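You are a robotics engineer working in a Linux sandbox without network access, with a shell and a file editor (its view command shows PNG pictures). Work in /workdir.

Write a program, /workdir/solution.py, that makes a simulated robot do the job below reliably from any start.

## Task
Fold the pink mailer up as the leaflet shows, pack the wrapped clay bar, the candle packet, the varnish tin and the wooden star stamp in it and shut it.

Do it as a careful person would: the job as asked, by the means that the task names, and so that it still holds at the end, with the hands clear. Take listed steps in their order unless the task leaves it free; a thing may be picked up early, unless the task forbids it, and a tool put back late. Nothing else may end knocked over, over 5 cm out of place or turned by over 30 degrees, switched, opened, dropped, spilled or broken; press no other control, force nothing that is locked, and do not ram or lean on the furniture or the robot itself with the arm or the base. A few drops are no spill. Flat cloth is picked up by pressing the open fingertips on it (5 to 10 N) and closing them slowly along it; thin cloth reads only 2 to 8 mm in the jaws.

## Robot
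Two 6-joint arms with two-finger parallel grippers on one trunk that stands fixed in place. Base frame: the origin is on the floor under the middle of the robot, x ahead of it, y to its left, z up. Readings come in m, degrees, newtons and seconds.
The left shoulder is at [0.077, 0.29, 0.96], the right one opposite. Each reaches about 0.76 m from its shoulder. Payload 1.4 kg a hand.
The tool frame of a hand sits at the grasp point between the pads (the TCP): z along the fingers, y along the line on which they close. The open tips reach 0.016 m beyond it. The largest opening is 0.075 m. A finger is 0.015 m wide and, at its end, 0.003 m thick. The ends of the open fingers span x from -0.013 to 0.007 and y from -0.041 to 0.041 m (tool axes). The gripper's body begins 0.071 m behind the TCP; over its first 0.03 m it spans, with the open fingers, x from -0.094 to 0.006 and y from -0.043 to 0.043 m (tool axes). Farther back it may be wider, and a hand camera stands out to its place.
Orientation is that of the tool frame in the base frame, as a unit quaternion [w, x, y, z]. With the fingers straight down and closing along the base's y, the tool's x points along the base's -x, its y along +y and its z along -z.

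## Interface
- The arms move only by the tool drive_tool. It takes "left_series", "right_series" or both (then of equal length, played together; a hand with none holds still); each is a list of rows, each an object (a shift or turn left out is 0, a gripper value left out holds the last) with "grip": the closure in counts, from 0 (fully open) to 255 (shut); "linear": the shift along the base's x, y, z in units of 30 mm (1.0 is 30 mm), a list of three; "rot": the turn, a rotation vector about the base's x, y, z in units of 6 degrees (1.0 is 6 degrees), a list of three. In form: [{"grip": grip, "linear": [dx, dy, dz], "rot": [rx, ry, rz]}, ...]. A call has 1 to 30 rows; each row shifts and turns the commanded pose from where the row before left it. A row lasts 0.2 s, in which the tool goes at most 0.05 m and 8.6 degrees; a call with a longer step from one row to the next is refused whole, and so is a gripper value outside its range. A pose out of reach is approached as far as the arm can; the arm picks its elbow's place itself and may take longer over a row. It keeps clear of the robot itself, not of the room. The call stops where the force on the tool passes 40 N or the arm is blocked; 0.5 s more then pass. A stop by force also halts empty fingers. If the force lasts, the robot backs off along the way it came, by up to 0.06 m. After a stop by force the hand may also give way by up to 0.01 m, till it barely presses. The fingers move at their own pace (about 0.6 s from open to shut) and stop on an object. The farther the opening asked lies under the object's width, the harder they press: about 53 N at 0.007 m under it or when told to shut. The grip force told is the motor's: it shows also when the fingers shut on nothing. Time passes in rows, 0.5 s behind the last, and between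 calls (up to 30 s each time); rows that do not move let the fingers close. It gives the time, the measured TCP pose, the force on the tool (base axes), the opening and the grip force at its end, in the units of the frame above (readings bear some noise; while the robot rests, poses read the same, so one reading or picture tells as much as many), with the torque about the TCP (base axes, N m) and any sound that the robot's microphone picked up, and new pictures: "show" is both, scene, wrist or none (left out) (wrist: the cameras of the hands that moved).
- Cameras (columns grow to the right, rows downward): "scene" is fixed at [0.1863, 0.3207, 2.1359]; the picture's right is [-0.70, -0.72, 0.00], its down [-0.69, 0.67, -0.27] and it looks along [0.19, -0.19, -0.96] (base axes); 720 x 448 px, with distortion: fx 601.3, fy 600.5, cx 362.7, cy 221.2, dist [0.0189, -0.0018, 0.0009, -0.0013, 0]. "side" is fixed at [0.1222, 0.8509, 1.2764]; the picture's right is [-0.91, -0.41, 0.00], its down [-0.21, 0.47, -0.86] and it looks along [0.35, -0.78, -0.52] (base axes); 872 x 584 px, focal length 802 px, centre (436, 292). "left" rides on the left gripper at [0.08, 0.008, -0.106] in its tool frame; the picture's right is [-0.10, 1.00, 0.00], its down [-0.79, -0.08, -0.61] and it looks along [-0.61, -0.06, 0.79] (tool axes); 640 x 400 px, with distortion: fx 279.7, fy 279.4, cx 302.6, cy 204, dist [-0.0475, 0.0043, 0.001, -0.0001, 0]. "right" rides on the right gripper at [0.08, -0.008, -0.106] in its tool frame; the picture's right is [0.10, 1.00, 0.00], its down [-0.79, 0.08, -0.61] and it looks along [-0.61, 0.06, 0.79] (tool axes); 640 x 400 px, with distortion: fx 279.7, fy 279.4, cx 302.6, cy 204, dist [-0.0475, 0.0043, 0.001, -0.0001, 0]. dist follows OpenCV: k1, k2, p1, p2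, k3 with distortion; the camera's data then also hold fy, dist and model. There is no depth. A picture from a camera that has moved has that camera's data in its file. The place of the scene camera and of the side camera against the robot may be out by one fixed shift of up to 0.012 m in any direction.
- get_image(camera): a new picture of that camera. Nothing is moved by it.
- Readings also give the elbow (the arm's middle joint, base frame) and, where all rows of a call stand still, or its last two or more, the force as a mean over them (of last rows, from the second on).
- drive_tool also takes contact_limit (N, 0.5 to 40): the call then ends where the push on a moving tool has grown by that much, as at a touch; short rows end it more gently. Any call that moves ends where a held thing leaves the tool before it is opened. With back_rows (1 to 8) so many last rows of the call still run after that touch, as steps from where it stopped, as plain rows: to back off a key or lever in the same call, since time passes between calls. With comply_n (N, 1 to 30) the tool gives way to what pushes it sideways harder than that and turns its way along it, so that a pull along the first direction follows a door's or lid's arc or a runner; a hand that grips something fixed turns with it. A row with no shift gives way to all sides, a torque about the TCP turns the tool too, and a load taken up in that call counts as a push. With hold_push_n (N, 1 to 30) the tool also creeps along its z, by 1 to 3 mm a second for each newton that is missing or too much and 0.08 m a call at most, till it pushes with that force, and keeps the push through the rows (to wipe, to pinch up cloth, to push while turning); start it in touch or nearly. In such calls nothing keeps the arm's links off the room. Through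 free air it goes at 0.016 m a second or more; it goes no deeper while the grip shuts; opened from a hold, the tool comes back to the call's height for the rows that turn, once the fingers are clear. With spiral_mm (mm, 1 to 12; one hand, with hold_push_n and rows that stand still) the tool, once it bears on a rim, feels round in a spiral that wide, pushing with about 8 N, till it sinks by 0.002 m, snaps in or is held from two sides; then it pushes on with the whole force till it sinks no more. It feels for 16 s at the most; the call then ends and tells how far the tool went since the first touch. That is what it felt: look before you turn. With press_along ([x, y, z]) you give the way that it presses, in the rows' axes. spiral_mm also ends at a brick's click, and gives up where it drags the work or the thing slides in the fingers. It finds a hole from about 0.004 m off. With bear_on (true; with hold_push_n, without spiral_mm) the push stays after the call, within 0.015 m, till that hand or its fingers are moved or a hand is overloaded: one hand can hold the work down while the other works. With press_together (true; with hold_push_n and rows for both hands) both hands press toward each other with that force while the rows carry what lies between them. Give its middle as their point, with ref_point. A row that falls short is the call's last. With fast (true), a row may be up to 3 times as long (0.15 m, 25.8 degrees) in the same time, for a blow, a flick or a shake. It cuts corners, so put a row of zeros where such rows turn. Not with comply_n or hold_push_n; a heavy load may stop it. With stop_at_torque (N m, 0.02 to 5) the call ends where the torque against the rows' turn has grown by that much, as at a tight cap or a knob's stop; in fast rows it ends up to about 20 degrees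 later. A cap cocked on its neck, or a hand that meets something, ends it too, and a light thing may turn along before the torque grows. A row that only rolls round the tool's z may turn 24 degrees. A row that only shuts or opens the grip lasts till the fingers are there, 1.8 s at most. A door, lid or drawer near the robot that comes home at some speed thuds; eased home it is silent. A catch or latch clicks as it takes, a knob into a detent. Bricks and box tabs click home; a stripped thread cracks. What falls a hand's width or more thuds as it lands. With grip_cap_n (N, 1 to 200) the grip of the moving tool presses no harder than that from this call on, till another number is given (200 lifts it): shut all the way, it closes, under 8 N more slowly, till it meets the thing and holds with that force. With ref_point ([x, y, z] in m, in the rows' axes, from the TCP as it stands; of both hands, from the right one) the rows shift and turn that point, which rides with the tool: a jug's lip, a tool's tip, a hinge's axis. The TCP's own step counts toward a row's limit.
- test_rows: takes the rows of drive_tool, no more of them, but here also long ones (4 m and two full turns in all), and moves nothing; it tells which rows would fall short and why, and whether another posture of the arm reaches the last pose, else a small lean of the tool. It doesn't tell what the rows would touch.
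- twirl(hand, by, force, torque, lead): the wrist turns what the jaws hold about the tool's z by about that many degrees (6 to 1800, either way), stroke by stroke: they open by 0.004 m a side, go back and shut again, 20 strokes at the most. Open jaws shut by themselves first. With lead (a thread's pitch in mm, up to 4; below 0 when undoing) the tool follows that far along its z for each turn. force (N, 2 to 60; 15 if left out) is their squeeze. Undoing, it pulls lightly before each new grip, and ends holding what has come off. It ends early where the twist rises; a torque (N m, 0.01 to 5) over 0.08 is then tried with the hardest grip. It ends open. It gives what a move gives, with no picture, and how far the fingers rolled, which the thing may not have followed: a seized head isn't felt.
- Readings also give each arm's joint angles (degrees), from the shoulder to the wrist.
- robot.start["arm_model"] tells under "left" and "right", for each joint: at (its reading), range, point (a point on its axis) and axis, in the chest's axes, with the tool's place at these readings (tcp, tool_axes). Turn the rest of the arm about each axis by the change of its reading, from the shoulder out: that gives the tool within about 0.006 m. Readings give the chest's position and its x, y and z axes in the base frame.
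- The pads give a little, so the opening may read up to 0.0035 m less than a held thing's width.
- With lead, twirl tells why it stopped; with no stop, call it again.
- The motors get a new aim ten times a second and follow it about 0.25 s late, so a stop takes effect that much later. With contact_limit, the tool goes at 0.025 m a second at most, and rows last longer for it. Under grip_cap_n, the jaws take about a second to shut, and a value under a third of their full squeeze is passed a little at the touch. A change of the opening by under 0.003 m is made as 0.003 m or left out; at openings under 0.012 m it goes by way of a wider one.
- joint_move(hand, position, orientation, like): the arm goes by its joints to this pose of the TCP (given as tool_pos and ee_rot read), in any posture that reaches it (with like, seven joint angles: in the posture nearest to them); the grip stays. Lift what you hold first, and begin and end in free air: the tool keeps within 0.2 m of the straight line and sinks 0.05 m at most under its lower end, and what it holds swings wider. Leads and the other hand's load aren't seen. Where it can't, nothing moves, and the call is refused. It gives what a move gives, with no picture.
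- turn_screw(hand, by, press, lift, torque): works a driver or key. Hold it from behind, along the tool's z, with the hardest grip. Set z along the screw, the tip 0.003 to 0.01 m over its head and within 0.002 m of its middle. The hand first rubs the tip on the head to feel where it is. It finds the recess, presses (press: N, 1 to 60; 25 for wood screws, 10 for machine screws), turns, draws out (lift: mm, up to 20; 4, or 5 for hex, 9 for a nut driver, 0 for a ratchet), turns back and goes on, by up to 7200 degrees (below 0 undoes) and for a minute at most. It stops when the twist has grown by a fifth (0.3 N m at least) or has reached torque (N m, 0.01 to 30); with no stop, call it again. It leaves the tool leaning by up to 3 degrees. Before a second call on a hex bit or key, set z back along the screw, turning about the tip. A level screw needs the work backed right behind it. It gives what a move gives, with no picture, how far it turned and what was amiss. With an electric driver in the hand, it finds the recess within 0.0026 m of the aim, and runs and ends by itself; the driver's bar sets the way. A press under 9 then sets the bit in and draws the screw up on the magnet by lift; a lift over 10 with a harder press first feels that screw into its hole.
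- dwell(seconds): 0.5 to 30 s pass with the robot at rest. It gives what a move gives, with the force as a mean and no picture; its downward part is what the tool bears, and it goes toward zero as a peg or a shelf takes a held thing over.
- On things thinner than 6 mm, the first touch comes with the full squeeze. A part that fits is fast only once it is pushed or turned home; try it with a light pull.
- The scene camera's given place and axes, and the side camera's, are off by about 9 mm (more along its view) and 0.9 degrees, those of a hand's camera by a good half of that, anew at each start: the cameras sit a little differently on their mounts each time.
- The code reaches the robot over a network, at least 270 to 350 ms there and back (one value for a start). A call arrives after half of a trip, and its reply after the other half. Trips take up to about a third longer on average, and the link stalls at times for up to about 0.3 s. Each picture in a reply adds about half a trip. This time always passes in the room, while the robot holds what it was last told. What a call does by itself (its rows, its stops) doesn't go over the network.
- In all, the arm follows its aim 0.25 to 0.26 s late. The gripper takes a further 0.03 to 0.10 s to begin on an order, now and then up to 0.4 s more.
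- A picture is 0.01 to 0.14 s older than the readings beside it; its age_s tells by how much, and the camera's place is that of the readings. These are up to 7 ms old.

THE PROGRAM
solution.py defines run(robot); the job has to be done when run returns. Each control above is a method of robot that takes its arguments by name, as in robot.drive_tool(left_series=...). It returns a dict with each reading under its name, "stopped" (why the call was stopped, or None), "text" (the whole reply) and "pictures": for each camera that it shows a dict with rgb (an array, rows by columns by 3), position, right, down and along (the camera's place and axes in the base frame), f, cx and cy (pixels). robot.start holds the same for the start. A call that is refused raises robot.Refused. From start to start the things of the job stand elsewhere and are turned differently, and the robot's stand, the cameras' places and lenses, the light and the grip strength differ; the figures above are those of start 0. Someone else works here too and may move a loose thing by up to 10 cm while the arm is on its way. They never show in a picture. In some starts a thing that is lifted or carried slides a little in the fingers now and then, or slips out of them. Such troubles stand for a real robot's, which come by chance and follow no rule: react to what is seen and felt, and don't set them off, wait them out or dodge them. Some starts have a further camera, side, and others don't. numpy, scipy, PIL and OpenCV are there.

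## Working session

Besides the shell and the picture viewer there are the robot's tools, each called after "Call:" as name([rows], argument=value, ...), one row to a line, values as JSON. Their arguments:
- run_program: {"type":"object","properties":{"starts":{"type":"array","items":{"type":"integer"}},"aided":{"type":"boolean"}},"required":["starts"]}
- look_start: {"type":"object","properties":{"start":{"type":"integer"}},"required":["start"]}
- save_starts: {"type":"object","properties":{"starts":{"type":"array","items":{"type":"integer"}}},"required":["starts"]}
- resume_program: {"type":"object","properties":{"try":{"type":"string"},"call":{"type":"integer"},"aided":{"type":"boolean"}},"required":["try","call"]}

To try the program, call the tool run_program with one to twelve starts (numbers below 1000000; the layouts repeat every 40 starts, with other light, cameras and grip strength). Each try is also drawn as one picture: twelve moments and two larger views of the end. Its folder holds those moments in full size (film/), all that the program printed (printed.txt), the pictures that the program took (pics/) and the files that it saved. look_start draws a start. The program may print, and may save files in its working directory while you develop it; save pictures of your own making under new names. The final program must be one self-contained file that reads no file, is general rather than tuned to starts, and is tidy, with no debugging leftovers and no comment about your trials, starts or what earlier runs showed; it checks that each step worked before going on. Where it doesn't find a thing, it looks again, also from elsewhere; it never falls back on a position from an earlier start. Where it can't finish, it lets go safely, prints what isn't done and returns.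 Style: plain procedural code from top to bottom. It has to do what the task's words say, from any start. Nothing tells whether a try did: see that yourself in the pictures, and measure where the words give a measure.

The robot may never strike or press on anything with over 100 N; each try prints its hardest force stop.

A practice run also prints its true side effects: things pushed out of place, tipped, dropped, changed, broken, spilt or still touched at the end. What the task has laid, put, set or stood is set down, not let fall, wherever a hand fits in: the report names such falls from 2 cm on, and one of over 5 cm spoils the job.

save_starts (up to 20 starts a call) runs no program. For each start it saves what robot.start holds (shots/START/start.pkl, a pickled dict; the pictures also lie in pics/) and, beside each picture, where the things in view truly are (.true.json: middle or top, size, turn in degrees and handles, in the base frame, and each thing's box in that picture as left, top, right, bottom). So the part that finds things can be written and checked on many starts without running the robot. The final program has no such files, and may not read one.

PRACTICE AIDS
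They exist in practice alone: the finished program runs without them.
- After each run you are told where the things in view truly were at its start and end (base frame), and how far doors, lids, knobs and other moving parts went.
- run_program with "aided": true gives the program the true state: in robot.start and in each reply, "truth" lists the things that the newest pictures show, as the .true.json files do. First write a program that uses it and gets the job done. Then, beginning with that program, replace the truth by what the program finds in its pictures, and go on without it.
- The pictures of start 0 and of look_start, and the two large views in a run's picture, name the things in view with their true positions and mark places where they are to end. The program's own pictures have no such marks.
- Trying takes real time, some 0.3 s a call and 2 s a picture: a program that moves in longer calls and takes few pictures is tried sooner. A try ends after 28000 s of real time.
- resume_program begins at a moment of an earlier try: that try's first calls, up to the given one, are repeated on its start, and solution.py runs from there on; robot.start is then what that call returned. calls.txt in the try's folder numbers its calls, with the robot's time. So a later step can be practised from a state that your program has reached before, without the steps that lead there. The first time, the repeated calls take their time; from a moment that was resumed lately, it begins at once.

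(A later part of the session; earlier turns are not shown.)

```bash
cd /workdir; cat src/a_core.py src/a_shape.py
```

```text
"""Fold the pink mailer, pack the four things in it and shut it.

Lengths are in millimetres and angles in degrees throughout. The mailer's own frame has its
origin on the table under the middle of its floor, x to its right wall and y to its lid.
"""
import cv2
import numpy as np

HANDS = ("left", "right")
TABLE = 740.0
CARD = 3.0
UP = np.array([0.0, 0.0, 1.0])
S = {}


class GiveUp(Exception):
    """The job cannot go on; the text says what is not done."""


# ---------------------------------------------------------------- rotations

def turn(vector):
    return cv2.Rodrigues(np.radians(np.asarray(vector, float)))[0]


def turn_of(matrix):
    return np.degrees(cv2.Rodrigues(np.ascontiguousarray(matrix))[0].ravel())


def about_z(angle):
    return turn([0, 0, angle])


def wrap(angle):
    return (angle + 180) % 360 - 180


def unit(v):
    return np.asarray(v, float) / np.linalg.norm(v)


def square_up(matrix):
    u, _, v = np.linalg.svd(matrix)
    return u @ v


def from_quaternion(q):
    sine = np.linalg.norm(q[1:])
    return turn(np.array(q[1:]) / max(sine, 1e-9) * 2 * np.degrees(np.arctan2(sine, q[0])))


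def to_quaternion(matrix):
    v = np.radians(turn_of(matrix))
    angle = max(np.linalg.norm(v), 1e-9)
    return [float(np.cos(angle / 2))] + [float(x) for x in v / angle * np.sin(angle / 2)]


def attitude(heading, pitch=0.0, roll=0.0):
    """Fingers down, heels to the heading; pitch swings the tips there, roll swings them to its left."""
    return about_z(heading) @ turn([roll, 0, 0]) @ turn([0, -pitch, 0]) @ np.diag([-1.0, 1.0, -1.0])


# ---------------------------------------------------------------- the arms

JOINTS = [0, 1, 3, 4, 5, 6]
STIFFNESS = np.array([80.0, 80.0, 80.0, 10.0, 10.0, 10.0])       # N m per radian
DEAD_BAND = np.array([0.25, 1.3, 0.9, 0.9, 0.75, 0.55])          # lag that friction causes
SAG = np.array([0.0, 0.07, 0.1, 0.6, 0.6, 0.0])                  # degrees per N m of weight
LINK_MASS = np.array([1.47, 0.98, 0.47, 0.4, 0.6])
TIP = np.array([0.0, 0.0, 16.0])
OPEN = 75.0
# Calibration: joint offsets, turn and shift of the base, turn and shift of the hand's camera.
CAL_SPREAD = np.array([1.2, 1.2, 0.8, 2.8, 1.2, 4.0, 0.5, 0.8, 1.0, 7, 5, 2, 0.35, 0.35, 0.35, 5, 5, 5])


def read_joints(hand):
    """The joint angles, refined with the finer reading of the tool's pose."""
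    reply = S["reply"]
    place = np.array(reply[hand + "_tool_pos"]) * 1000
    q = np.array(reply[hand + "_joint angles"])[JOINTS]
    finer = solve(S[hand], place, from_quaternion(reply[hand + "_ee_rot"]), q)[0]
    return q + np.clip(finer - q, -0.05, 0.05)


def set_up_arms(robot):
    S.clear()
    S.update(robot=robot, reply=robot.start)
    chest = np.array(robot.start["chest position"]) * 1000
    for hand in HANDS:
        model = robot.start["arm_model"][hand]
        axis = np.array(model["axis"])[JOINTS]
        S[hand] = arm = dict(
            at=np.array(model["at"])[JOINTS], limits=np.array(model["range"])[JOINTS],
            point=np.array(model["point"])[JOINTS] * 1000 + chest,
            axis=axis / np.linalg.norm(axis, axis=1)[:, None],
            tcp=np.array(model["tcp"]) * 1000 + chest, axes=square_up(np.array(model["tool_axes"]).T),
            cal=np.zeros(18), dead=DEAD_BAND.copy(), bias=np.zeros(6), drag=np.zeros(6),
            push=np.zeros(3), width=OPEN, lags=[])
        arm["q"] = read_joints(hand)
        arm["sent"] = chain(arm, arm["q"])[:2]
        lens = robot.start["pictures"][hand]
        place, axes = arm["sent"]
        arm["mount"] = (axes.T @ (np.array(lens["position"]) * 1000 - place),
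                        axes.T @ square_up(np.c_[lens["right"], lens["down"], lens["along"]]))


def chain(arm, q):
    """Place and axes of the TCP by the arm's model, and a point on each joint with its axis."""
    axes, shift = np.eye(3), np.zeros(3)
    points, lines = np.empty((6, 3)), np.empty((6, 3))
    for i in range(6):
        points[i], lines[i] = axes @ arm["point"][i] + shift, axes @ arm["axis"][i]
        axes = axes @ turn(arm["axis"][i] * (q[i] - arm["at"][i]))
        shift = points[i] - axes @ arm["point"][i]
    return axes @ arm["tcp"] + shift, axes @ arm["axes"], points, lines


def solve(arm, place, axes, q):
    """Joint angles near q that put the model's TCP there, and by how much they miss."""
    q = np.array(q, float)
    for _ in range(40):
        p, a, points, lines = chain(arm, q)
        miss = np.r_[place - p, np.radians(turn_of(axes @ a.T)) * 200]
        if np.linalg.norm(miss) < 0.01:
            break
        jacobian = np.vstack([np.cross(lines, p - points).T, lines.T * 200])
        step = jacobian.T @ np.linalg.solve(jacobian @ jacobian.T + 4 * np.eye(6), miss)
        q += np.degrees(step * min(1, 0.3 / np.abs(step).max()))
    return q, np.linalg.norm(miss)


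def sag(arm, q):
    _, axes, p, lines = chain(arm, q)
    centres = np.array([(p[1] + p[2]) / 2, (p[2] + p[3]) / 2, (p[3] + p[4]) / 2, p[4], p[5] + 20 * axes[:, 2]])
    torque = np.zeros(6)
    for j in range(1, 5):
        lever = LINK_MASS[j - 1:] @ (centres[j - 1:] - p[j]) / 1000
        torque[j] = 9.81 * (lever[0] * lines[j, 1] - lever[1] * lines[j, 0])
    return SAG * torque


BASE_PIVOT = np.array([430.0, 0.0, TABLE])


def true_pose(arm, q, cal=None):
    """Where the fingertips truly are at these readings, and the tool's axes."""
    cal = arm["cal"] if cal is None else cal
    place, axes = chain(arm, q + cal[:6] + sag(arm, q))[:2]
    base = turn(cal[6:9])
    return base @ (place + axes @ TIP - BASE_PIVOT) + BASE_PIVOT + cal[9:12], base @ axes


def camera_pose(arm, q, cal=None):
    cal = arm["cal"] if cal is None else cal
    tip, axes = true_pose(arm, q, cal)
    return tip + axes @ (arm["mount"][0] + cal[15:18] - TIP), axes @ turn(cal[12:15]) @ arm["mount"][1]


def joints_for(arm, tip, axes, near=None):
    """The readings at which the fingertips are truly there, and the room left to the joints' ends."""
    cal = arm["cal"]
    base = turn(cal[6:9])
    axes = base.T @ axes
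    place = base.T @ (tip - BASE_PIVOT - cal[9:12]) + BASE_PIVOT - axes @ TIP
    if near is None:
        wrist = place - axes @ [44.0, 0.0, 166.0] - arm["point"][0]
        bearing = np.degrees(np.arctan2(wrist[1], wrist[0]))
        heel = np.degrees(np.arctan2(-axes[1, 0], -axes[0, 0]))
        near = np.array([bearing * arm["axis"][0, 2], 45.0, 95.0, 30.0, 90.0, 0.0])
        near[5] = -wrap(heel - bearing) * arm["axis"][0, 2]
    q, miss = solve(arm, place, axes, near)
    q = q - cal[:6] - sag(arm, q - cal[:6])
    room = np.minimum(q - arm["limits"][:, 0], arm["limits"][:, 1] - q)
    room[2] -= 12
    return q, room.min() if miss < 0.1 else -90.0


def tip_now(hand):
    return true_pose(S[hand], read_joints(hand))


def tip_meant(hand):
    return true_pose(S[hand], S[hand]["q"])


# ---------------------------------------------------------------- moving

def to(tip=None, axes=None, width=None, push=(0, 0, 0), free=False, step=None):
    """A waypoint: place of the fingertips, tool axes, opening, and the force that the tips are to exert.

    A free waypoint is approached by the joints rather than along a line; step is its own pace."""
    return dict(tip=tip, axes=axes, width=width, push=np.array(push, float), free=free, step=step)


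def yield_of(arm, q, push):
    """How far the joints give under a force at the fingertips."""
    place, axes, points, lines = chain(arm, q)
    return np.degrees(np.cross(lines, place + axes @ TIP - points) @ push / 1000 / STIFFNESS)


def plan_leg(arm, start, goal, count):
    """The rows of one leg: joint angles, force and opening for each."""
    q, push, width = start
    tip, axes = true_pose(arm, q)
    end_tip = tip if goal["tip"] is None else np.asarray(goal["tip"], float)
    end_axes = axes if goal["axes"] is None else goal["axes"]
    width = width if goal["width"] is None else goal["width"]
    swing = turn_of(end_axes @ axes.T)
    end_q, room = joints_for(arm, end_tip, end_axes, None if goal["free"] else q)
    rows = []
    for k in np.arange(1, count + 1) / count:
        if goal["free"]:
            now = q + (end_q - q) * k
        else:
            now, left = joints_for(arm, tip + (end_tip - tip) * k, turn(swing * k) @ axes, rows[-1][0] if rows else q)
            room = min(room, left)
        rows.append((now, push + (goal["push"] - push) * k, width))
    if room < 0:
        raise GiveUp("a pose that the job needs is out of reach")
    return rows


def leg_length(arm, start, goal, step, swing):
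    poses = [true_pose(arm, start[0])] + [true_pose(arm, row[0]) for row in plan_leg(arm, start, goal, 3)]
    far = max(np.linalg.norm(b[0] - a[0]) for a, b in zip(poses, poses[1:])) * 3
    wide = max(np.linalg.norm(turn_of(b[1] @ a[1].T)) for a, b in zip(poses, poses[1:])) * 3
    firm = np.linalg.norm(goal["push"] - start[1]) / 4
    return int(np.ceil(max(far / (goal["step"] or step), wide / swing, firm, 1) - 1e-6))


def move(left=None, right=None, step=30.0, swing=7.0, rest=0, show=None):
    """Take one or both hands through their waypoints together; step and swing are the pace of a row."""
    ways = {hand: way if isinstance(way, list) else [way]
            for hand, way in zip(HANDS, (left, right)) if way is not None}
    plans = {hand: [(S[hand]["q"], S[hand]["push"], S[hand]["width"])] for hand in ways}
    for leg in range(max(map(len, ways.values()))):
        goals = {hand: way[leg] if leg < len(way) else to(push=way[-1]["push"]) for hand, way in ways.items()}
        count = max(leg_length(S[hand], plans[hand][-1], goals[hand], step, swing) for hand in ways)
        for hand in ways:
            plans[hand] += plan_leg(S[hand], plans[hand][-1], goals[hand], count)
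    aims = {hand: [aim_for(S[hand], *row) for row in plan[1:] + plan[-1:] * rest] for hand, plan in plans.items()}
    return send(aims, show)


def aim_for(arm, q, push, width):
    """The pose to command so that the soft joints come to q against friction and the force."""
    arm["drag"] = np.clip(arm["drag"] + (q - arm["q"]) / 0.15, -1, 1)
    arm.update(q=q, push=push, width=width)
    aim = q + arm["drag"] * arm["dead"] + arm["bias"] + yield_of(arm, q, push)
    arm["aim"] = np.clip(aim, arm["limits"][:, 0] + 0.5, arm["limits"][:, 1] - 0.5)
    return chain(arm, arm["aim"])[:2] + (width,)


def send(aims, show=None):
    series = {hand: [] for hand in aims}
    for poses in zip(*aims.values()):
        steps = [(place - S[hand]["sent"][0], turn_of(axes @ S[hand]["sent"][1].T))
                 for hand, (place, axes, _) in zip(aims, poses)]
        parts = int(max(max(np.linalg.norm(d) / 49.5, np.linalg.norm(r) / 8.5) for d, r in steps)) + 1
        for hand, (place, axes, width), (d, r) in zip(aims, poses, steps):
            series[hand] += [dict(linear=(d / parts / 30).tolist(), rot=(r / parts / 6).tolist(),
                                  grip=int(round(255 * (1 - width / OPEN))))] * parts
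            S[hand]["sent"] = (place, axes)
    total = len(next(iter(series.values())))
    for first in range(0, total, 30):
        extra = dict(show=show) if show and first + 30 >= total else {}
        reply = call("drive_tool", **{hand + "_series": rows[first:first + 30] for hand, rows in series.items()}, **extra)
        if reply["stopped"] or "out of reach" in reply["text"]:
            for hand in aims:
                take_stock(hand)
            return False
    return True


def call(name, **arguments):
    reply = getattr(S["robot"], name)(**arguments)
    if "clock" in reply:
        S["reply"] = reply
    return reply


def take_stock(hand):
    """After a move that was cut short, go on from where the arm is."""
    arm = S[hand]
    arm.update(q=read_joints(hand), push=np.zeros(3), drag=np.zeros(6))
    arm["sent"] = chain(arm, arm["q"])[:2]


def anchor(hand):
    """Set the commanded pose outright, in free air, so that the rows count from a known place."""
    arm = S[hand]
    place, axes = chain(arm, arm["q"])[:2]
    like = np.insert(arm["q"], 2, 0.0).tolist()
    call("joint_move", hand=hand, position=(place / 1000).tolist(), orientation=to_quaternion(axes), like=like)
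    arm.update(sent=(place, axes), aim=arm["q"].copy(), drag=np.zeros(6))


def learn_friction(hand):
    """Refit each joint's lag from the moves that ended in free air."""
    arm = S[hand]
    arm["lags"].append((arm["drag"].copy(), arm["aim"] - read_joints(hand)))
    drag, lag = (np.array(x) for x in zip(*arm["lags"][-24:]))
    for j in range(6):
        sure = np.abs(drag[:, j]) > 0.99
        rows = np.vstack([np.c_[drag[sure, j], np.ones(sure.sum())], np.eye(2)])
        arm["dead"][j], arm["bias"][j] = np.linalg.lstsq(rows, np.r_[lag[sure, j], DEAD_BAND[j], 0], rcond=None)[0]


def give_of(arm, q):
    """How far the fingertips give way for each newton, as a matrix."""
    place, axes, points, lines = chain(arm, q)
    levers = np.cross(lines, place + axes @ TIP - points)
    return levers.T @ (levers / STIFFNESS[:, None]) / 1000


def force_short(hand):
    """The further force that would bring the fingertips to where they are meant to be."""
    arm = S[hand]
    return np.linalg.solve(give_of(arm, arm["q"]) + 1.5 * np.eye(3), tip_meant(hand)[0] - tip_now(hand)[0])


# ---------------------------------------------------------------- the room that an arm takes up

def beads(start, end, first, last, count):
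    """A row of balls, each as place and radius."""
    return np.linspace([*start, first], [*end, last], count)


# In the tool's axes, from the fingertips: the gripper with its camera, and one finger at the middle.
GRIPPER = np.vstack([beads((-44, 0, -182), (-44, 0, -120), 32, 32, 3), beads((-5, 0, -150), (80, 0, -126), 9, 18, 4)]
                    + [beads((x, -30, -102), (x, 30, -102), 17, 17, 3) for x in (-80, -44, -8)])
FINGER = np.vstack([beads((0, 2, -5), (-4, 10, -72), 5, 12, 6), beads((-22, 4, -30), (-84, 9, -76), 6, 11, 5)])


def balls(arm, q, width, cal=None):
    """The arm as balls: upper arm, forearm, wrist, gripper and fingers."""
    place, axes, p, lines = chain(arm, q)
    forearm = unit(p[3] - p[2])
    bend = p[2] + 72 * turn(-42 * lines[2]) @ forearm
    out = np.sign(lines[4] @ (p[4] - p[5])) * lines[4]
    hand = np.vstack([GRIPPER, FINGER + [0, width / 2, 0, 0], FINGER * [1, -1, 1, 1] - [0, width / 2, 0, 0]])
    hand[:, :3] = place + (hand[:, :3] + TIP) @ axes.T
    return np.vstack([beads(p[1], p[2], 42, 42, 6), beads(bend, p[3], 40, 34, 7),
                      beads(p[3], p[4] - 40 * out, 34, 34, 3), beads(p[4] + 10 * out, p[4] + 28 * out, 36, 36, 2), hand])


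def gap_between(a, b):
    return np.linalg.norm(a[:, None, :3] - b[None, :, :3], axis=2) - a[:, None, 3] - b[None, :, 3]
```

```bash
cd /workdir; cat src/d_fold.py dev/hooks.py dev/build.py dev/e3.py
```

```text
# ---------------------------------------------------------------- handling the card

CORNER = np.array([6.0, 0.0, 0.0])      # the corner of the shut fingertips that leads when they are pitched


def other(hand):
    return HANDS[1 - HANDS.index(hand)]


def work_with(hand):
    """The steps are written for the left hand; for the right one the mailer's frame is mirrored."""
    S["mirror"] = SIDE[hand]
    return hand, other(hand)


def at(x, y, z):
    return placed(S["box"], [S["mirror"] * x, y, z])


def along(x, y, z):
    return about_z(S["box"][2]) @ np.array([S["mirror"] * x, y, z], float)


def facing(heading, pitch=0.0, roll=0.0):
    return attitude(S["box"][2] + 90 + S["mirror"] * (heading - 90), pitch, S["mirror"] * roll)


def touch(point, axes, push=(0, 0, 0), part=CORNER, width=0.0, **manner):
    """A waypoint that brings a given part of the fingertips to a point."""
    return to(np.asarray(point, float) - axes @ part, axes, width, push, **manner)


def distance(hand, point):
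    return np.linalg.norm((point - S[hand]["point"][0])[:2])


def at_ease(hand, point):
    """The most upright attitude in which the arm reaches a point near the table with room to spare."""
    return attitude(bearing(point - S[hand]["point"][0]), max(8.0, (distance(hand, point) - 410) / 4.5))


def drive(hand, way, **pace):
    return move(**{hand: way}, **pace)


PRESS_SPOTS = np.array([(side * x, y, CARD) for side in (1, -1) for x, y in (
    (195, 30), (195, -30), (170, 0), (125, 35), (125, -35), (118, 85), (118, -85), (110, 180), (60, 200), (50, 250),
    (0, 250), (60, 140), (60, -90), (30, -90), (70, 0))])


def slide_blank(goal):
    """Press on the blank with both hands and carry it toward a pose, by one stroke."""
    box = S["box"]
    change = np.r_[goal[:2] - box[:2], wrap(goal[2] - box[2])]
    change /= np.ceil(max(abs(change[2]) / 65, 0.01))
    paths = np.array([placed(box + change * k, PRESS_SPOTS) for k in np.linspace(0, 1, 7)]).swapaxes(0, 1)
    usable = {hand: [path for path in paths if path[:, 0].min() > max(S["edge"] + 25, 290)
                     and max(distance(hand, p) for p in path) < 600] for hand in HANDS}
    pair = max(((a, b) for a in usable["left"] for b in usable["right"]), key=lambda ab: (ab[0] - ab[1])[:, 1].min())
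    ways, lifts = {}, {}
    for hand, path in zip(HANDS, pair):
        axes = at_ease(hand, max(path, key=lambda p: distance(hand, p)))
        drag = [2.6 * unit(b - a + 1e-6) - 7 * UP for a, b in zip(path, path[1:])]
        lifts[hand] = touch(path[0] + 60 * UP, axes, free=True)
        ways[hand] = ([touch(path[0] + 8 * UP, axes), touch(path[0], axes, -UP, step=2.5), touch(path[0], axes, -7 * UP), touch(path[0], axes, drag[0])]
                      + [touch(p, axes, f) for p, f in zip(path[1:], drag)]
                      + [touch(path[-1], axes, -4 * UP), touch(path[-1] + 6 * UP, axes), touch(path[-1] + 70 * UP, axes)])
    move(**lifts, step=45, swing=8)
    move(**ways, step=14, rest=2)
    S["box"] = box + change


def crease_torque(angle, length):
    """N mm that it takes to bend a fresh crease of this length so far."""
    return length / 186 * min(10 * angle, 88 + 2.7 * angle)


def ray(outward, angle):
    """The direction of a flap that has been raised by an angle, and the way that its end then moves."""
    c, s = np.cos(np.radians(angle)), np.sin(np.radians(angle))
    return c * outward + s * UP, c * UP - s * outward


def hold_down(hand, spot, axes, force=18.0):
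    drive(hand, touch(spot + 80 * UP, axes, free=True), step=45, swing=8)
    drive(hand, [touch(spot + 8 * UP, axes), touch(spot, axes, -UP, step=2.5), touch(spot, axes, -force * UP)], step=20)


def let_go(hand):
    tip = tip_meant(hand)[0]
    drive(hand, [to(tip, push=-3 * UP), to(tip + 8 * UP), to(tip + 80 * UP)], step=20)


def astray(hand):
    return tip_now(hand)[0] - tip_meant(hand)[0]


def scoop(hand, edge, outward, width=50.0):
    """Get a finger under the cut edge of a long flat flap; gives the means to place that finger, or None.

    One corner of the pad lifts the edge by friction. The finger then rocks about that corner till its
    other corner hangs below the card, leans back and slips in."""
    lengthwise = np.cross(outward, UP)
    side = np.sign(lengthwise[0])

    def finger(point, pitch, lean, push=(0, 0, 0), skew=0.0, **manner):
        axes = turn(-lean * lengthwise) @ attitude(bearing(side * lengthwise) - side * skew, pitch)
        return touch(point, axes, push, np.array([-7.0, side * width / 2, 0.0]), width, **manner)
    start, press = edge + 8 * outward, -4 * outward
    drive(hand, finger(start + 40 * UP, -2, 10, skew=16, free=True), step=45, swing=8)
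    drive(hand, [finger(start + 8 * UP, -2, 10, skew=16), finger(start, -2, 10, -UP, 16, step=2),
                 finger(edge - outward, -2, 10, press - UP, 16, step=1.5), finger(edge - outward, -2, 10, press - 7 * UP, 16)])
    edge = edge + (np.clip(astray(hand) @ outward, -5, 5) - 1) * outward
    rep('seat', hand)
    top = edge + 24 * UP - 1.5 * outward
    drive(hand, [finger(edge + UP, -2, 10, press, 16, step=0.7), finger(top, -2, 7, press, 16, step=5),
                 finger(top, 32, 7, press, 16), finger(top + UP, 32, 22, press)], swing=4)
    rep('top', hand)
    if astray(hand) @ outward < -10:
        drive(hand, finger(top + 25 * outward + 20 * UP, 32, 22))
        return None
    drive(hand, [finger(top + 2 * UP, 32, 45, press / 2), finger(top - 12 * outward + 12 * UP, 32, 50, press / 4, step=5)], swing=5)
    return finger


def wall_push(hinge, outward, angle, axes, force, reach=46.0):
    """A waypoint for the shut fingertips on the back of a wall that stands at an angle."""
    radial, onward = ray(outward, angle)
    return touch(hinge + reach * radial - 5 * onward, axes, force * onward)


def raise_back_wall(hand):
    hinge, outward = at(0, 56.5, 1.5), along(0, 1, 0)
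    finger = scoop(hand, at(-30, 277.4, -0.5), outward)
    rep('under', hand, pic='side')
    drive(hand, [finger(at(-30, 56.5, 1.5) + 200 * ray(outward, a)[0], 32, 52, 0.7 * ray(outward, a)[1]) for a in (15, 25, 35)], step=20)
    rep('lifted', hand, pic='side', save='b0')
    drive(hand, [finger(at(-30, 56.5, 1.5) + r * ray(outward, a)[0], 32, 52) for r, a in ((204, 25), (208, 16), (245, 14))], step=20)
    rep('set', hand, pic='side')
    checkpoint('set')
    plough(hand)


def plough(hand):
    hinge, outward = at(0, 56.5, 1.5), along(0, 1, 0)

    def axes(angle):
        return facing(0, 25, -np.interp(angle, [0, 20, 50, 65, 100, 132], [58, 76, 76, 68, 60, 52]))

    def under(reach, angle):
        radial, onward = ray(outward, angle + np.clip(min(0.5 * (angle - 8), (reach - 55) / 5), 0, 16))
        force = crease_torque(angle, 186) / reach * min(1, angle / 25)
        return touch(hinge + 59 * ray(outward, angle)[0] + (reach - 59) * radial - 5 * onward, axes(angle), force * (onward - 0.4 * radial))
    drive(hand, [touch(at(0, 305, 45), axes(0)), touch(at(0, 295, 7), axes(0), step=10), touch(at(0, 250, 8), axes(0))], step=20)
    for w in ((185, 12), (178, 24), (168, 36), (152, 45), (120, 52), (80, 58), (48, 62)):
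        drive(hand, under(*w), step=12); rep(f'{w}', hand, pic='side')
    more = np.zeros(3)
    for angle in (75, 95, 112, 126, 136):
        point = wall_push(hinge, outward, angle, axes(angle), crease_torque(angle, 186) / 47)
        point["push"] += more
        drive(hand, point, step=6, rest=1)
        more += 0.6 * force_short(hand)
        rep(f'{angle} {more}', hand, other(hand), pic='side', save=f'b{angle}')
    drive(hand, [wall_push(hinge, outward, a, axes(a), max(0, a - 85) / 5.5) for a in range(126, 62, -12)], step=10)
    drive(hand, touch(at(0, 130, 70), axes(60)))


# ======================= DEV
import sys, os, pickle, time
np.set_printoptions(precision=1, suppress=True, linewidth=220)
SHORT={'left wall top':'LT','left inner wall':'LI','left outer wall':'LO','left front ear':'LFE','left back ear':'LBE','front wall':'F','back wall':'B','left lid wing':'LW','right front ear':'RFE','lid':'LID','tuck flap':'TK','right lid wing':'RW','right back ear':'RBE','right outer wall':'RO','right wall top':'RT','right inner wall':'RI'}
D = dict(n=0, T={}, seen=[], quiet=True)
_call = call
def call(name, **arguments):
    reply = _call(name, **arguments)
    D['n'] += 1
    if reply.get('pictures') and reply.get('truth'):
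        D['seen'] = [t['name'] for t in reply['truth']]
        for t in reply['truth']: D['T'][t['name']] = t
    ex = [l for l in reply['text'].split('\n') if l and not l.startswith(('left_','right_','clock','chest','left joints','right joints'))]
    if name != 'get_image' and ex: print('   !', D['n'], name, ' '.join(ex)[:260])
    return reply
def dev_start(robot):
    sys.stdout = open('out.txt', 'w', buffering=1)
    for t in robot.start.get('truth') or []: D['T'][t['name']] = t
def checkpoint(name):
    keep = {k: ({a: b for a, b in v.items() if a not in ('views',)} if k in HANDS else v) for k, v in S.items() if k not in ('robot', 'reply', 'views')}
    pickle.dump((keep, D), open(f'ck_{name}.pkl', 'wb'))
    print(f'== checkpoint {name} call {D["n"]} clock {S["reply"]["clock"]:.0f}')
def restore(robot, run, name):
    sys.stdout = open('out.txt', 'w', buffering=1)
    keep, d = pickle.load(open(f'/workdir/runs/{run}/ck_{name}.pkl', 'rb'))
    S.clear(); S.update(keep); D.update(d); S.update(robot=robot, reply=robot.start)
    if 'clock' not in robot.start: call('dwell', seconds=0.5)
def tbox():
    m = D['T']['pink mailer']; return np.array([m['centre'][0]*1000, m['centre'][1]*1000, m['yaw']])
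def angles():
    if 'pink mailer' not in D['T']: return ''
    m = D['T']['pink mailer']
    return f"M{tbox()} z{m['centre'][2]*1000-740:.0f} t{m['tilt']} " + ' '.join(f"{SHORT[n[12:]]}={D['T'][n]['now']:.0f}" for n in D['seen'] if n[12:] in SHORT and abs(D['T'][n]['now']) > 0.5)
def local(p, box=None):
    box = S['box'] if box is None else box
    return (np.asarray(p) - [box[0], box[1], TABLE]) @ about_z(box[2])
def felt(h):
    arm = S[h]; q = read_joints(h); place, axes, points, lines = chain(arm, q)
    J = np.cross(lines, place + axes @ TIP - points) / 1000
    tau = np.radians(arm['aim'] - q - arm['bias']) * STIFFNESS
    w = 1 / (np.radians(arm['dead']) * STIFFNESS)
    return np.linalg.lstsq(J * w[:, None], tau * w, rcond=None)[0]
def rep(tag, *hands, pic=None, save=None):
    if pic:
        for c in pic.split():
            p = call('get_image', camera=c)['pictures'][c]
            if save: cv2.imwrite(f'{save}_{c}.png', p['rgb'][:, :, ::-1])
    o = f"[{D['n']}] {tag}"
    for h in hands:
        t, a = tip_now(h); m, b = tip_meant(h); Q = about_z(S['box'][2])
        o += f" |{h[0]} {local(t)} e{(t-m)@Q} F{(felt(h)@Q).round().astype(int)} R{(np.array(S['reply'][h+'_ft_force'])@Q).round().astype(int)} w{S['reply'][h+'_width']*1000:.0f}"
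    print(o, '|', angles() if pic else '')
def B(x, y, z): return placed(S['box'], [x, y, z])
def V(x, y, z): return about_z(S['box'][2]) @ np.array([x, y, z], float)
def A(heading, pitch=0, roll=0): return attitude(S['box'][2] + heading, pitch, roll)
def fin(p, axes, side, width, push=(0,0,0), free=False, x=6.0):
    """waypoint that puts a corner of one finger (side=+-1: tool y) at p (mailer frame)"""
    return to(B(*p) - axes @ [x, side * (width / 2 + 1.5), 0], axes, width, V(*push), free)
def fin_now(h, side, x=6.0):
    t, a = tip_now(h); return local(t + a @ [x, side * (S['reply'][h + '_width'] * 500 + 1.5), 0])
def arc(c, r, a):
    return c + r * np.cos(np.radians(a)), 1.5 + r * np.sin(np.radians(a))
def tsync(cam='scene'):
    """dev only: follow the true mailer pose"""
    if 'gauge' not in D: D['gauge'] = (S['box'].copy(), tbox()); return
    call('get_image', camera=cam)
    b0, t0 = D['gauge']; t = tbox(); da = b0[2] - t0[2]
    S['box'] = np.r_[b0[:2] + about_z(da)[:2, :2] @ (t[:2] - t0[:2]), t[2] + da]
_send = send
def send(aims, show=None):
    ok = _send(aims, show)
    if not ok and not D.get('tolerant'): raise RuntimeError('move fell short')
    return ok
def snap(cam, name):
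    if cam in S['reply']['pictures']: cv2.imwrite(name + '.png', S['reply']['pictures'][cam]['rgb'][:, :, ::-1])
import sys,glob
src=''.join(open(f).read() for f in sorted(glob.glob('/workdir/src/*.py')))
open('/workdir/dev/sol.py','w').write(src)
if len(sys.argv)>1:
    src+=open('/workdir/dev/hooks.py').read()+open(sys.argv[1]).read()
open('/workdir/solution.py','w').write(src)
def run(robot):
    restore(robot,'039_start13','set'); D['tolerant']=True
    hand, holder = work_with('left')
    let_go(holder); hold_down(holder, at(20,-25,3), facing(0,15,20))
    plough(hand)
    rep('',pic='side scene',save='E'); checkpoint('back')
```

```bash
cd /workdir; cat src/b_see.py src/c_survey.py dev/dry.py dev/e1.py dev/e2.py; cat runs/041*/out.txt | tail -20; ls runs/041*
```

```text
# ---------------------------------------------------------------- cameras

def view_of(name, picture):
    """A picture with its lens, and the best known place and axes of its camera."""
    view = dict(name=name, rgb=picture["rgb"].astype(np.float32), lens=np.array(picture.get("dist", [0.0] * 5)),
                focus=np.array([picture["f"], picture.get("fy", picture["f"])]),
                centre=np.array([picture["cx"], picture["cy"]]))
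    if name in HANDS:
        view["q"] = read_joints(name)
        view["pose"] = camera_pose(S[name], view["q"])
    else:
        view["pose"] = S.get(name + " pose") or (
            np.array(picture["position"]) * 1000, square_up(np.c_[picture["right"], picture["down"], picture["along"]]))
    smooth = cv2.GaussianBlur(view["rgb"], (0, 0), 0.7)
    view["pink"], view["grey"] = smooth[..., 0] - smooth[..., 1], smooth.mean(2)
    return view


def look(name):
    return view_of(name, call("get_image", camera=name)["pictures"][name])


def project(view, points, pose=None):
    place, axes = pose or view["pose"]
    c = (np.asarray(points, float) - place) @ axes
    depth = np.maximum(c[..., 2], 1.0)
    x, y = c[..., 0] / depth, c[..., 1] / depth
    k1, k2, p1, p2 = view["lens"][:4]
    r = np.minimum(x * x + y * y, 4.0)
    k = 1 + k1 * r + k2 * r * r
    return np.stack([x * k + 2 * p1 * x * y + p2 * (r + 2 * x * x),
                     y * k + p1 * (r + 2 * y * y) + 2 * p2 * x * y], -1) * view["focus"] + view["centre"]


def sample(image, pixels, outside=0.0):
    pixels = np.asarray(pixels, np.float32)
    return cv2.remap(image, pixels[..., 0], pixels[..., 1], cv2.INTER_LINEAR, borderValue=(outside,) * 3)


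def fit(errors, x, rounds=3, soft=1.0, plain=0):
    """Least squares that ignores outliers, except among the last `plain` errors; gives x and its covariance."""
    x = np.array(x, float)
    for _ in range(rounds):
        now = errors(x)
        slopes = np.array([errors(x + 0.01 * e) - now for e in np.eye(len(x))]).T / 0.01
        step = np.zeros(len(x))
        for widen in (4, 2, 1, 1):
            weight = 1 / np.sqrt(1 + ((now + slopes @ step) / soft / widen) ** 2)
            weight[len(now) - plain:] = 1
            weighted = slopes * weight[:, None]
            normal = weighted.T @ weighted + 1e-9 * np.eye(len(x))
            step = -np.linalg.solve(normal, weighted.T @ (now * weight))
        x += step
    return x, np.linalg.inv(normal)


# ---------------------------------------------------------------- the flat blank

HALF_OUTLINE = np.array([
    (0, -104.5), (7, -107.5), (10.5, -115.2), (91, -115.2), (92, -113.3), (117.8, -111.4), (143.3, -97.5),
    (143.3, -63), (139.5, -58.7), (153.5, -57.9), (153.5, -54.3), (217, -50.8), (217, -41), (219.7, -38.5),
    (219.7, -20.5), (217, -18), (217, 18), (219.7, 20.5), (219.7, 38.5), (217, 41), (217, 50.8), (153.5, 54.3),
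    (153.5, 57.9), (139.5, 58.7), (143.3, 63), (143.3, 97.5), (117.8, 111.4), (92, 113.3), (86, 117),
    (98.7, 122.6), (109.5, 131.2), (117.5, 140.2), (124.3, 149.3), (133, 164), (133, 200.7), (84, 217.5),
    (83, 224), (78.5, 226), (78.5, 254), (76.5, 262.5), (72, 269.8), (65, 275.2), (56, 277.4), (0, 277.4)])
OUTLINE = np.vstack([HALF_OUTLINE, (HALF_OUTLINE * [-1, 1])[-2:0:-1]])


def along_edges(corners, gap=4.0):
    """Points along the longer sides of an anticlockwise polygon, and the outward normal at each."""
    points, normals = [], []
    for a, b in zip(corners, np.roll(corners, -1, 0)):
        length = np.linalg.norm(b - a)
        if length >= 7:
            count, way = max(1, int((length - 3) / gap)), (b - a) / length
            points += [a + way * (1.5 + (i + 0.5) * (length - 3) / count) for i in range(count)]
            normals += [(way[1], -way[0])] * count
    return np.array(points), np.array(normals)


def placed(box, points):
    """From the mailer's frame to the robot's; box is its x, y and turn."""
    return np.asarray(points, float) @ about_z(box[2]).T + [box[0], box[1], TABLE]


def blank_edges(box):
    points, normals = along_edges(OUTLINE)
    rim = np.c_[points, np.full(len(points), CARD)]
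    outward = np.c_[normals, np.zeros(len(points))]
    return placed(box, rim), outward @ about_z(box[2]).T, np.cross(outward, UP) @ about_z(box[2]).T


def find_edges(view, edges, pose, reach):
    """For each point of an outline, the nearest step from pink to not pink across it."""
    points, outward, along = edges
    pixels = project(view, points, pose)
    way = project(view, points + along, pose) - pixels
    across = np.c_[way[:, 1], -way[:, 0]] / (np.linalg.norm(way, axis=1)[:, None] + 1e-9)
    across *= np.sign((across * (project(view, points + outward, pose) - pixels)).sum(1))[:, None]
    offsets = np.arange(-reach - 4, reach + 4.01, 0.5)
    line = pixels[:, None] + offsets[None, :, None] * across[:, None]
    pink, grey = sample(view["pink"], line), sample(view["grey"], line)
    drop = pink[:, 6:-10] - pink[:, 10:-6]
    clean = (pink[:, 2:-14] > 20) & (pink[:, 14:-2] < 0.55 * pink[:, 2:-14]) & (grey[:, 16:] > 0.42 * grey[:, :-16])
    offsets = offsets[8:-8]
    score = np.where(clean, drop, 0) * (1 - 0.3 * np.abs(offsets) / reach)
    best, rows = np.clip(score.argmax(1), 1, len(offsets) - 2), np.arange(len(points))
    a, b, c = drop[rows, best - 1], drop[rows, best], drop[rows, best + 1]
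    found = pixels + (offsets[best] + 0.5 * np.clip(0.5 * (a - c) / np.minimum(a - 2 * b + c, -1e-3), -1, 1))[:, None] * across
    ahead = (points - pose[0]) @ pose[1]
    good = (score[rows, best] > 7) & (np.hypot(ahead[:, 0], ahead[:, 1]) < 1.6 * ahead[:, 2])
    good &= ((found > 4) & (found < np.array(view["pink"].shape[::-1]) - 5)).all(1)
    return good, found[good], across[good]


def fit_camera(view, box, reaches, spread):
    """Turn and shift a camera till the blank's outline fits its picture; gives the pose and the edges met."""
    edges, (place, axes), x = blank_edges(box), view["pose"], np.zeros(6)
    for reach in reaches:
        good, found, across = find_edges(view, edges, (place + x[3:], turn(x[:3]) @ axes), reach)
        if good.sum() < 30:
            return None

        def errors(x):
            missed = project(view, edges[0][good], (place + x[3:], turn(x[:3]) @ axes)) - found
            return np.r_[(missed * across).sum(1), x / spread * reach / 2]
        x = fit(errors, x, 1, max(0.4, reach / 6), 6)[0]
    close = np.abs(errors(x)[:-6]) < 1
    if close.sum() < max(60, 0.7 * len(close)):
        return None
    return (place + x[3:], turn(x[:3]) @ axes), (np.nonzero(good)[0][close], found[close], across[close])


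def from_above(view, image, gap, height, outside=0.0):
    """The table as a map: rows run along x and columns along y."""
    xs, ys = np.arange(-50, 1000, gap), np.arange(-800, 800, gap)
    grid = np.stack(np.meshgrid(xs, ys, [TABLE + height], indexing="ij"), -1)[:, :, 0]
    return sample(image, project(view, grid), outside), xs, ys


def pinkness(view):
    """1 on the mailer's colour, -1 on the table and its like, 0 on what may hide either."""
    red, green, blue = np.moveaxis(cv2.GaussianBlur(view["rgb"], (0, 0), 1.0) + 1, 2, 0)
    pink = (red > 1.22 * green) & (red > 70) & (blue > 0.8 * green) & (blue < 0.95 * red)
    return np.where(pink, 1.0, np.where((red > 75) & (red < 1.17 * green) & (red < 215), -1.0, 0.0)).astype(np.float32)


def search_blank(view, gap=6.0):
    """The best match of the flat blank anywhere on the table: its pose, and the share of it that is seen."""
    chart, xs, ys = from_above(view, pinkness(view), gap, CARD)
    half = int(300 / gap)
    chart = cv2.copyMakeBorder(chart, half, half, half, half, cv2.BORDER_CONSTANT)
    best = (-1.0, None)
    for angle in range(-180, 180, 5):
        shape = np.zeros((2 * half + 1, 2 * half + 1), np.float32)
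        corners = (OUTLINE @ about_z(angle)[:2, :2].T / gap + half)[:, ::-1]
        cv2.fillPoly(shape, [np.round(corners * 8).astype(np.int32)], 1.0, shift=3)
        match = cv2.matchTemplate(chart, shape, cv2.TM_CCORR) / shape.sum()
        i, j = np.unravel_index(match.argmax(), match.shape)
        best = max(best, (match[i, j], (xs[i], ys[j], angle)))
    return np.array(best[1], float), best[0]


def fit_blank(views, box, reaches=(12, 8, 5, 3, 2)):
    """Shift and turn the flat blank till its outline fits the pictures; None where it does not."""
    rim = blank_edges((0, 0, 0))[0] - [0, 0, TABLE]
    for reach in reaches:
        met = [(view, *find_edges(view, blank_edges(box), view["pose"], reach)) for view in views]
        if sum(good.sum() for _, good, _, _ in met) < 40:
            return None

        def errors(x):
            return np.concatenate([((project(view, placed(x, rim[good])) - found) * across).sum(1)
                                   for view, good, found, across in met])
        box = fit(errors, box, 1, max(0.5, reach / 6))[0]
    return box if (np.abs(errors(box)) < 2).mean() > 0.6 else None


# ---------------------------------------------------------------- calibration

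FINGER_CORNERS = np.array([[6.3, -39.0, 15.8], [6.3, 39.0, 15.8]])


def find_fingertip(grey, guess):
    """The peak of the dark finger near a pixel."""
    left, top = int(guess[0]) - 40, int(guess[1]) - 45
    patch = cv2.resize(grey[top:top + 95, left:left + 80], None, fx=4, fy=4)
    dark, light = np.percentile(patch, 6), np.percentile(patch, 65)
    count, labels, stats, _ = cv2.connectedComponentsWithStats((patch < (dark + light) / 2).astype(np.uint8))
    if count < 2 or light < 1.5 * dark:
        return None
    finger = 1 + np.argmax(stats[1:, cv2.CC_STAT_AREA])
    peak = stats[finger, cv2.CC_STAT_TOP]
    columns = np.nonzero(labels[peak + 4:peak + 12] == finger)[1]
    if peak < 2 or not 3 < len(columns) / 32 < 12:
        return None
    return np.array([left + (columns.mean() + 0.5) / 4 - 0.5, top + (peak + 1) / 4 - 0.5])


def mounted(arm, cal):
    return arm["mount"][0] + cal[15:18], turn(cal[12:15]) @ arm["mount"][1]


def find_fingertips(hand, views):
    """The open fingertips' pixels; the brightest of several pictures has a clean background."""
    grey = np.max([view["grey"] for view in views], 0)
    tips = [find_fingertip(grey, guess) for guess in project(views[0], FINGER_CORNERS, S[hand]["mount"])]
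    return None if tips[0] is None or tips[1] is None else np.array(tips)


def calibrate(sightings, fingertips, box):
    """Fit both arms' errors and the blank's pose to the edges that the hands' cameras met."""
    rim = blank_edges((0, 0, 0))[0] - [0, 0, TABLE]

    def errors(x):
        parts, cals = [], dict(zip(HANDS, (x[:18], x[18:36])))
        for view, (index, found, across) in sightings:
            pose = camera_pose(S[view["name"]], view["q"], cals[view["name"]])
            missed = ((project(view, placed(x[36:], rim[index]), pose) - found) * across).sum(1)
            parts.append(missed * np.sqrt(12 / len(index)))
        for hand, (view, pixels) in fingertips.items():
            parts.append((project(view, FINGER_CORNERS, mounted(S[hand], cals[hand])) - pixels).ravel() / 0.4)
        return np.concatenate(parts + [x[:18] / CAL_SPREAD, x[18:36] / CAL_SPREAD])
    x = fit(errors, np.r_[S["left"]["cal"], S["right"]["cal"], box], 3, 2.0, 36 + 4 * len(fingertips))[0]
    S["left"]["cal"], S["right"]["cal"] = x[:18], x[18:36]
    return x[36:]


# ---------------------------------------------------------------- getting to know the room

SIDE = {"left": 1, "right": -1}
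# For the left hand: heading off the arm's own, pitch, roll, and the camera's distance from what it looks at.
SURVEY = [(95, -22, -12, 300), (55, 8, 10, 240), (15, 28, -20, 210), (-10, 15, 22, 200),
          (-30, 40, 0, 200), (-65, 20, 20, 210), (-100, -15, 12, 260)]


def bearing(v):
    return np.degrees(np.arctan2(v[1], v[0]))


def aside(hand):
    return to(np.array([260.0, 470.0 * SIDE[hand], 980.0]), attitude(-10 * SIDE[hand], 15), free=True)


def stand_aside(*hands):
    move(**{hand: [to(np.r_[tip_meant(hand)[0][:2], max(tip_meant(hand)[0][2], 900)]), aside(hand)] for hand in hands},
         step=45, swing=8)


def viewpoint(hand, target, heading, pitch, roll, distance):
    """A waypoint from which the hand's camera sees the target, or None."""
    arm = S[hand]
    axes = attitude(bearing(target - arm["point"][0]) + heading * SIDE[hand], pitch, roll * SIDE[hand])
    tip = target - distance * axes @ arm["mount"][1][:, 2] - axes @ (arm["mount"][0] - TIP)
    tip[2] = max(tip[2], TABLE + 55)
    tip[0] += max(0, 260 - (tip + axes @ (arm["mount"][0] - TIP))[0])
    for inward in (0, 40, 80):
        nearer = tip + inward * unit(np.r_[arm["point"][0][:2] - tip[:2], 0])
        if joints_for(arm, nearer, axes)[1] > 6:
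            return to(nearer, axes, OPEN, free=True)
    return None


def glance(hand, way, **pace):
    """Move a hand and take its camera's picture there."""
    move(**{hand: way}, rest=2, show="wrist", **pace)
    learn_friction(hand)
    return view_of(hand, S["reply"]["pictures"][hand]) if hand in S["reply"]["pictures"] else look(hand)


def survey(box):
    """Look at the flat blank from many sides with each hand, to learn its pose and the arms' errors."""
    sightings, fingertips = [], {}
    for hand in HANDS:
        views = []
        for stance in SURVEY:
            way = viewpoint(hand, placed(box, [0, 40, 0]), *stance)
            if way is None:
                continue
            views.append(glance(hand, way, step=45, swing=8))
            known = sum(view["name"] == hand for view, _ in sightings)
            spread = np.array([2, 2, 2, 6, 6, 6]) if known > 1 else np.array([5, 5, 5, 20, 20, 20])
            seen = fit_camera(views[-1], box, (30, 20, 12, 6, 3, 3), spread)
            if seen is None and not known:
                guess = search_blank(views[-1])[0]
                seen = fit_camera(views[-1], guess, (30, 20, 12, 6, 3, 3), spread)
                box = guess if seen else box
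            if seen:
                sightings.append((views[-1], seen[1]))
                box = calibrate(sightings, fingertips, box)
        pixels = find_fingertips(hand, views)
        if pixels is not None:
            fingertips[hand] = (views[0], pixels)
            box = calibrate(sightings, fingertips, box)
        S[hand]["views"] = views
        print(hand, len(views), sum(view["name"] == hand for view, _ in sightings), pixels is not None, box, S[hand]["cal"])
        stand_aside(hand)
    return box
"""dry run of solution.py (with hooks + experiment): perfect robot, reports joint room and ball gaps"""
import sys, pickle, os, numpy as np, traceback
os.makedirs('/workdir/tmp/dry', exist_ok=True); os.chdir('/workdir/tmp/dry')
G = {'__name__': 'x'}; exec(compile(open('/workdir/solution.py').read(), 'solution.py', 'exec'), G)
S, D = G['S'], G['D']; HANDS = G['HANDS']; worst = {}
def note(k, v, tag):
    if v < worst.get(k, (1e9,))[0]: worst[k] = (round(float(v), 1), tag)
def restore(robot, run, name):
    keep, d = pickle.load(open(f'/workdir/runs/{run}/ck_{name}.pkl', 'rb')); S.clear(); S.update(keep); D.update(d)
    S['reply'] = {'clock': 0, 'pictures': {}}
def where():
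    return '>'.join(f'{f.name}:{f.lineno}' for f in traceback.extract_stack() if f.filename == 'solution.py' and f.name not in ('move', 'drive', 'send'))[-70:]
def send(aims, show=None):
    tag = where(); qs = {h: S[h].get('dry', S[h]['aim']) for h in HANDS}; ws = {h: S[h]['width'] for h in HANDS}
    for poses in zip(*aims.values()):
        for h, (p, a, w) in zip(aims, poses):
            qs[h] = G['solve'](S[h], p, a, qs[h])[0]; ws[h] = w; S[h]['dry'] = qs[h]; S[h]['sent'] = (p, a)
            room = np.minimum(qs[h] - S[h]['limits'][:, 0], S[h]['limits'][:, 1] - qs[h]); note(f'room {h} J{room.argmin()+1}', room.min(), tag) if room.min() < 8 else 0
        b = {h: G['balls'](S[h], qs[h], ws[h]) for h in HANDS}
        g = G['gap_between'](*b.values()); i = np.unravel_index(g.argmin(), g.shape)
        if g.min() < 25: note(f'arms {tag[-30:]}', g.min(), str(tuple(map(int, i))))
        for h in aims:
            low = b[h][6:][b[h][6:, 2] - b[h][6:, 3] < 925]
            if len(low) and (low[:, 0] - low[:, 3]).min() < 185: note(f'body {h}', (low[:, 0] - low[:, 3]).min() - 170, tag)
    D['rows'] = D.get('rows', 0) + len(next(iter(aims.values())))
    for h in aims:
        t = G['balls'](S[h], S[h]['q'], S[h]['width'])[:-22]
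        if (t[:, 2] - t[:, 3]).min() < 750: note(f'table {h}', (t[:, 2] - t[:, 3]).min() - 740, tag)
    return True
nothing = lambda *a, **k: None
G.update(restore=restore, send=send, rep=nothing, tsync=nothing, checkpoint=nothing, learn_friction=nothing, anchor=nothing, angles=lambda: '', call=lambda *a, **k: S['reply'],
         read_joints=lambda h: S[h]['q'].copy(), felt=lambda h: np.zeros(3), DRY=True, print=nothing)
try: G['run'](None)
except Exception as e: print('FAIL', repr(e), [f'{f.name}:{f.lineno}' for f in traceback.extract_tb(e.__traceback__)][1:])
print('rows', D.get('rows'))
for k, v in worst.items(): print(' ', k, v)
def run(robot):
    dev_start(robot)
    set_up_arms(robot)
    for h in HANDS: anchor(h)
    stand_aside(*HANDS)
    scene = look('scene')
    box, share = search_blank(scene)
    box = fit_blank([scene], box)
    print('scene', box, share, tbox())
    S['box'] = survey(box)
    print('hand', S['box'], tbox(), [S[h]['dead'].round(2).tolist() for h in HANDS], [S[h]['bias'].round(2).tolist() for h in HANDS])
    pickle.dump({h: [{k: (v.astype(np.uint8) if k=='rgb' else v) for k, v in w.items() if k not in ('pink','grey')} for w in S[h]['views']] for h in HANDS}, open('views.pkl','wb'))
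    checkpoint('cal')
def run(robot):
    restore(robot,'009_start13','cal'); tsync(); S['edge']=352+S['box'][0]-tbox()[0]
    goal=np.array([S['edge']+130,-80,0.])
    for k in range(4):
        slide_blank(goal); o=S['box']
        tsync('scene'); print('meant',o,'true',S['box'])
        if abs(wrap(S['box'][2]))<5: break
    checkpoint('B')
    rep('',pic='scene side',save='B')
[73] (185, 12) |l [  5.  242.   37.8] e[-0.3  1.9 -2.4] F[ 2 -1  5] R[0 2 1] w0 | M[481. -65.  -1.] z1 t0 TK=1 LID=4 B=15
[75] (178, 24) |l [  4.5 219.7  81.1] e[-0.9  3.2 -3.8] F[ 2 -3  5] R[ 2  1 -2] w0 | M[481. -65.  -1.] z1 t0 TK=2 LID=8 B=23
[77] (168, 36) |l [  5.3 184.4 116. ] e[-0.1  3.8 -1. ] F[ 3 -4  1] R[ 0  2 -1] w0 | M[481. -65.  -1.] z1 t0 TK=2 LID=11 B=37
[79] (152, 45) |l [  6.5 155.  136.6] e[ 1.1  4.9 13.9] F[ 3 -6 -2] R[0 3 3] w0 | M[481. -65.  -1.] z1 t0 TK=1 LID=12 B=48
[81] (120, 52) |l [  2.  127.1  98.3] e[-3.3  1.5 -3.4] F[ 3 -5  0] R[-2  3  0] w0 | M[481. -65.  -1.] z1 t0 LID=9 TK=1 B=52
[83] (80, 58) |l [  2.4 104.3  68.1] e[-3.   0.2 -0.7] F[ 2 -5 -1] R[-1  3  1] w0 | M[481. -65.  -1.] z1 t0 LID=5 B=56 TK=1
[85] (48, 62) |l [ 2.4 80.7 53.4] e[-3.  -5.2 11.1] F[ 3 -7 -1] R[-3  5  4] w0 | M[481. -65.  -1.] z1 t0 B=70 TK=1
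[87] 75 [ 0.4  0.8 -1. ] |l [ 2.  65.4 59. ] e[ -3.4 -10.2  13.4] F[ 1 -5 -2] R[ 0  4 -1] w0 |r [ 19.5 -30.9  -2.2] e[-6.2 -5.3 -6.6] F[  1   2 -22] R[ 0  0 20] w0 | M[481. -65.  -1.] z1 t0 B=84 TK=1
[89] 95 [ 0.7  1.8 -1.5] |l [ 1.7 48.4 59. ] e[ -3.7 -11.3  10.1] F[ 1 -4 -4] R[0 3 1] w0 |r [ 19.7 -30.8  -2.1] e[-6.  -5.3 -6.5] F[  1   2 -22] R[ 0  0 21] w0 | M[481. -65.  -1.] z1 t0 B=101 TK=1
[91] 112 [ 0.9  2.8 -1.6] |l [ 1.8 37.2 51.4] e[-3.6 -8.9  4. ] F[ 1 -4 -6] R[0 2 2] w0 |r [ 19.7 -30.8  -2.1] e[-6.  -5.3 -6.5] F[  1   2 -22] R[ 1  0 20] w0 | M[481. -65.  -1.] z1 t0 B=114 LID=1
[93] 126 [ 1.1  3.  -1.6] |l [ 1.5 33.1 42.8] e[-3.8 -2.5 -0.3] F[ 2 -5 -9] R[-1  3  4] w0 |r [ 19.7 -30.9  -2.1] e[-6.  -5.3 -6.5] F[  1   2 -22] R[ 1  0 20] w0 | M[481. -65.  -1.] z1 t0 B=123 LID=-6
[95] 136 [ 1.5  2.9 -1.7] |l [ 0.8 28.3 37.8] e[-4.5 -0.6 -0.8] F[  3  -6 -13] R[-4  4  9] w0 |r [ 19.7 -30.7  -2. ] e[-6.  -5.1 -6.4] F[  1   2 -22] R[ 1  1 19] w0 | M[481. -65.  -1.] z1 t0 B=130 LID=-14
[99]  | M[481. -65.  -1.] z1 t0 LID=-1 B=68 TK=-1
== checkpoint back call 99 clock 187
E_scene.png
E_side.png
b112_side.png
b126_side.png
b136_side.png
b75_side.png
b95_side.png
calls.txt
ck_back.pkl
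film
film.png
out.txt
pics
printed.txt
solution.py
```

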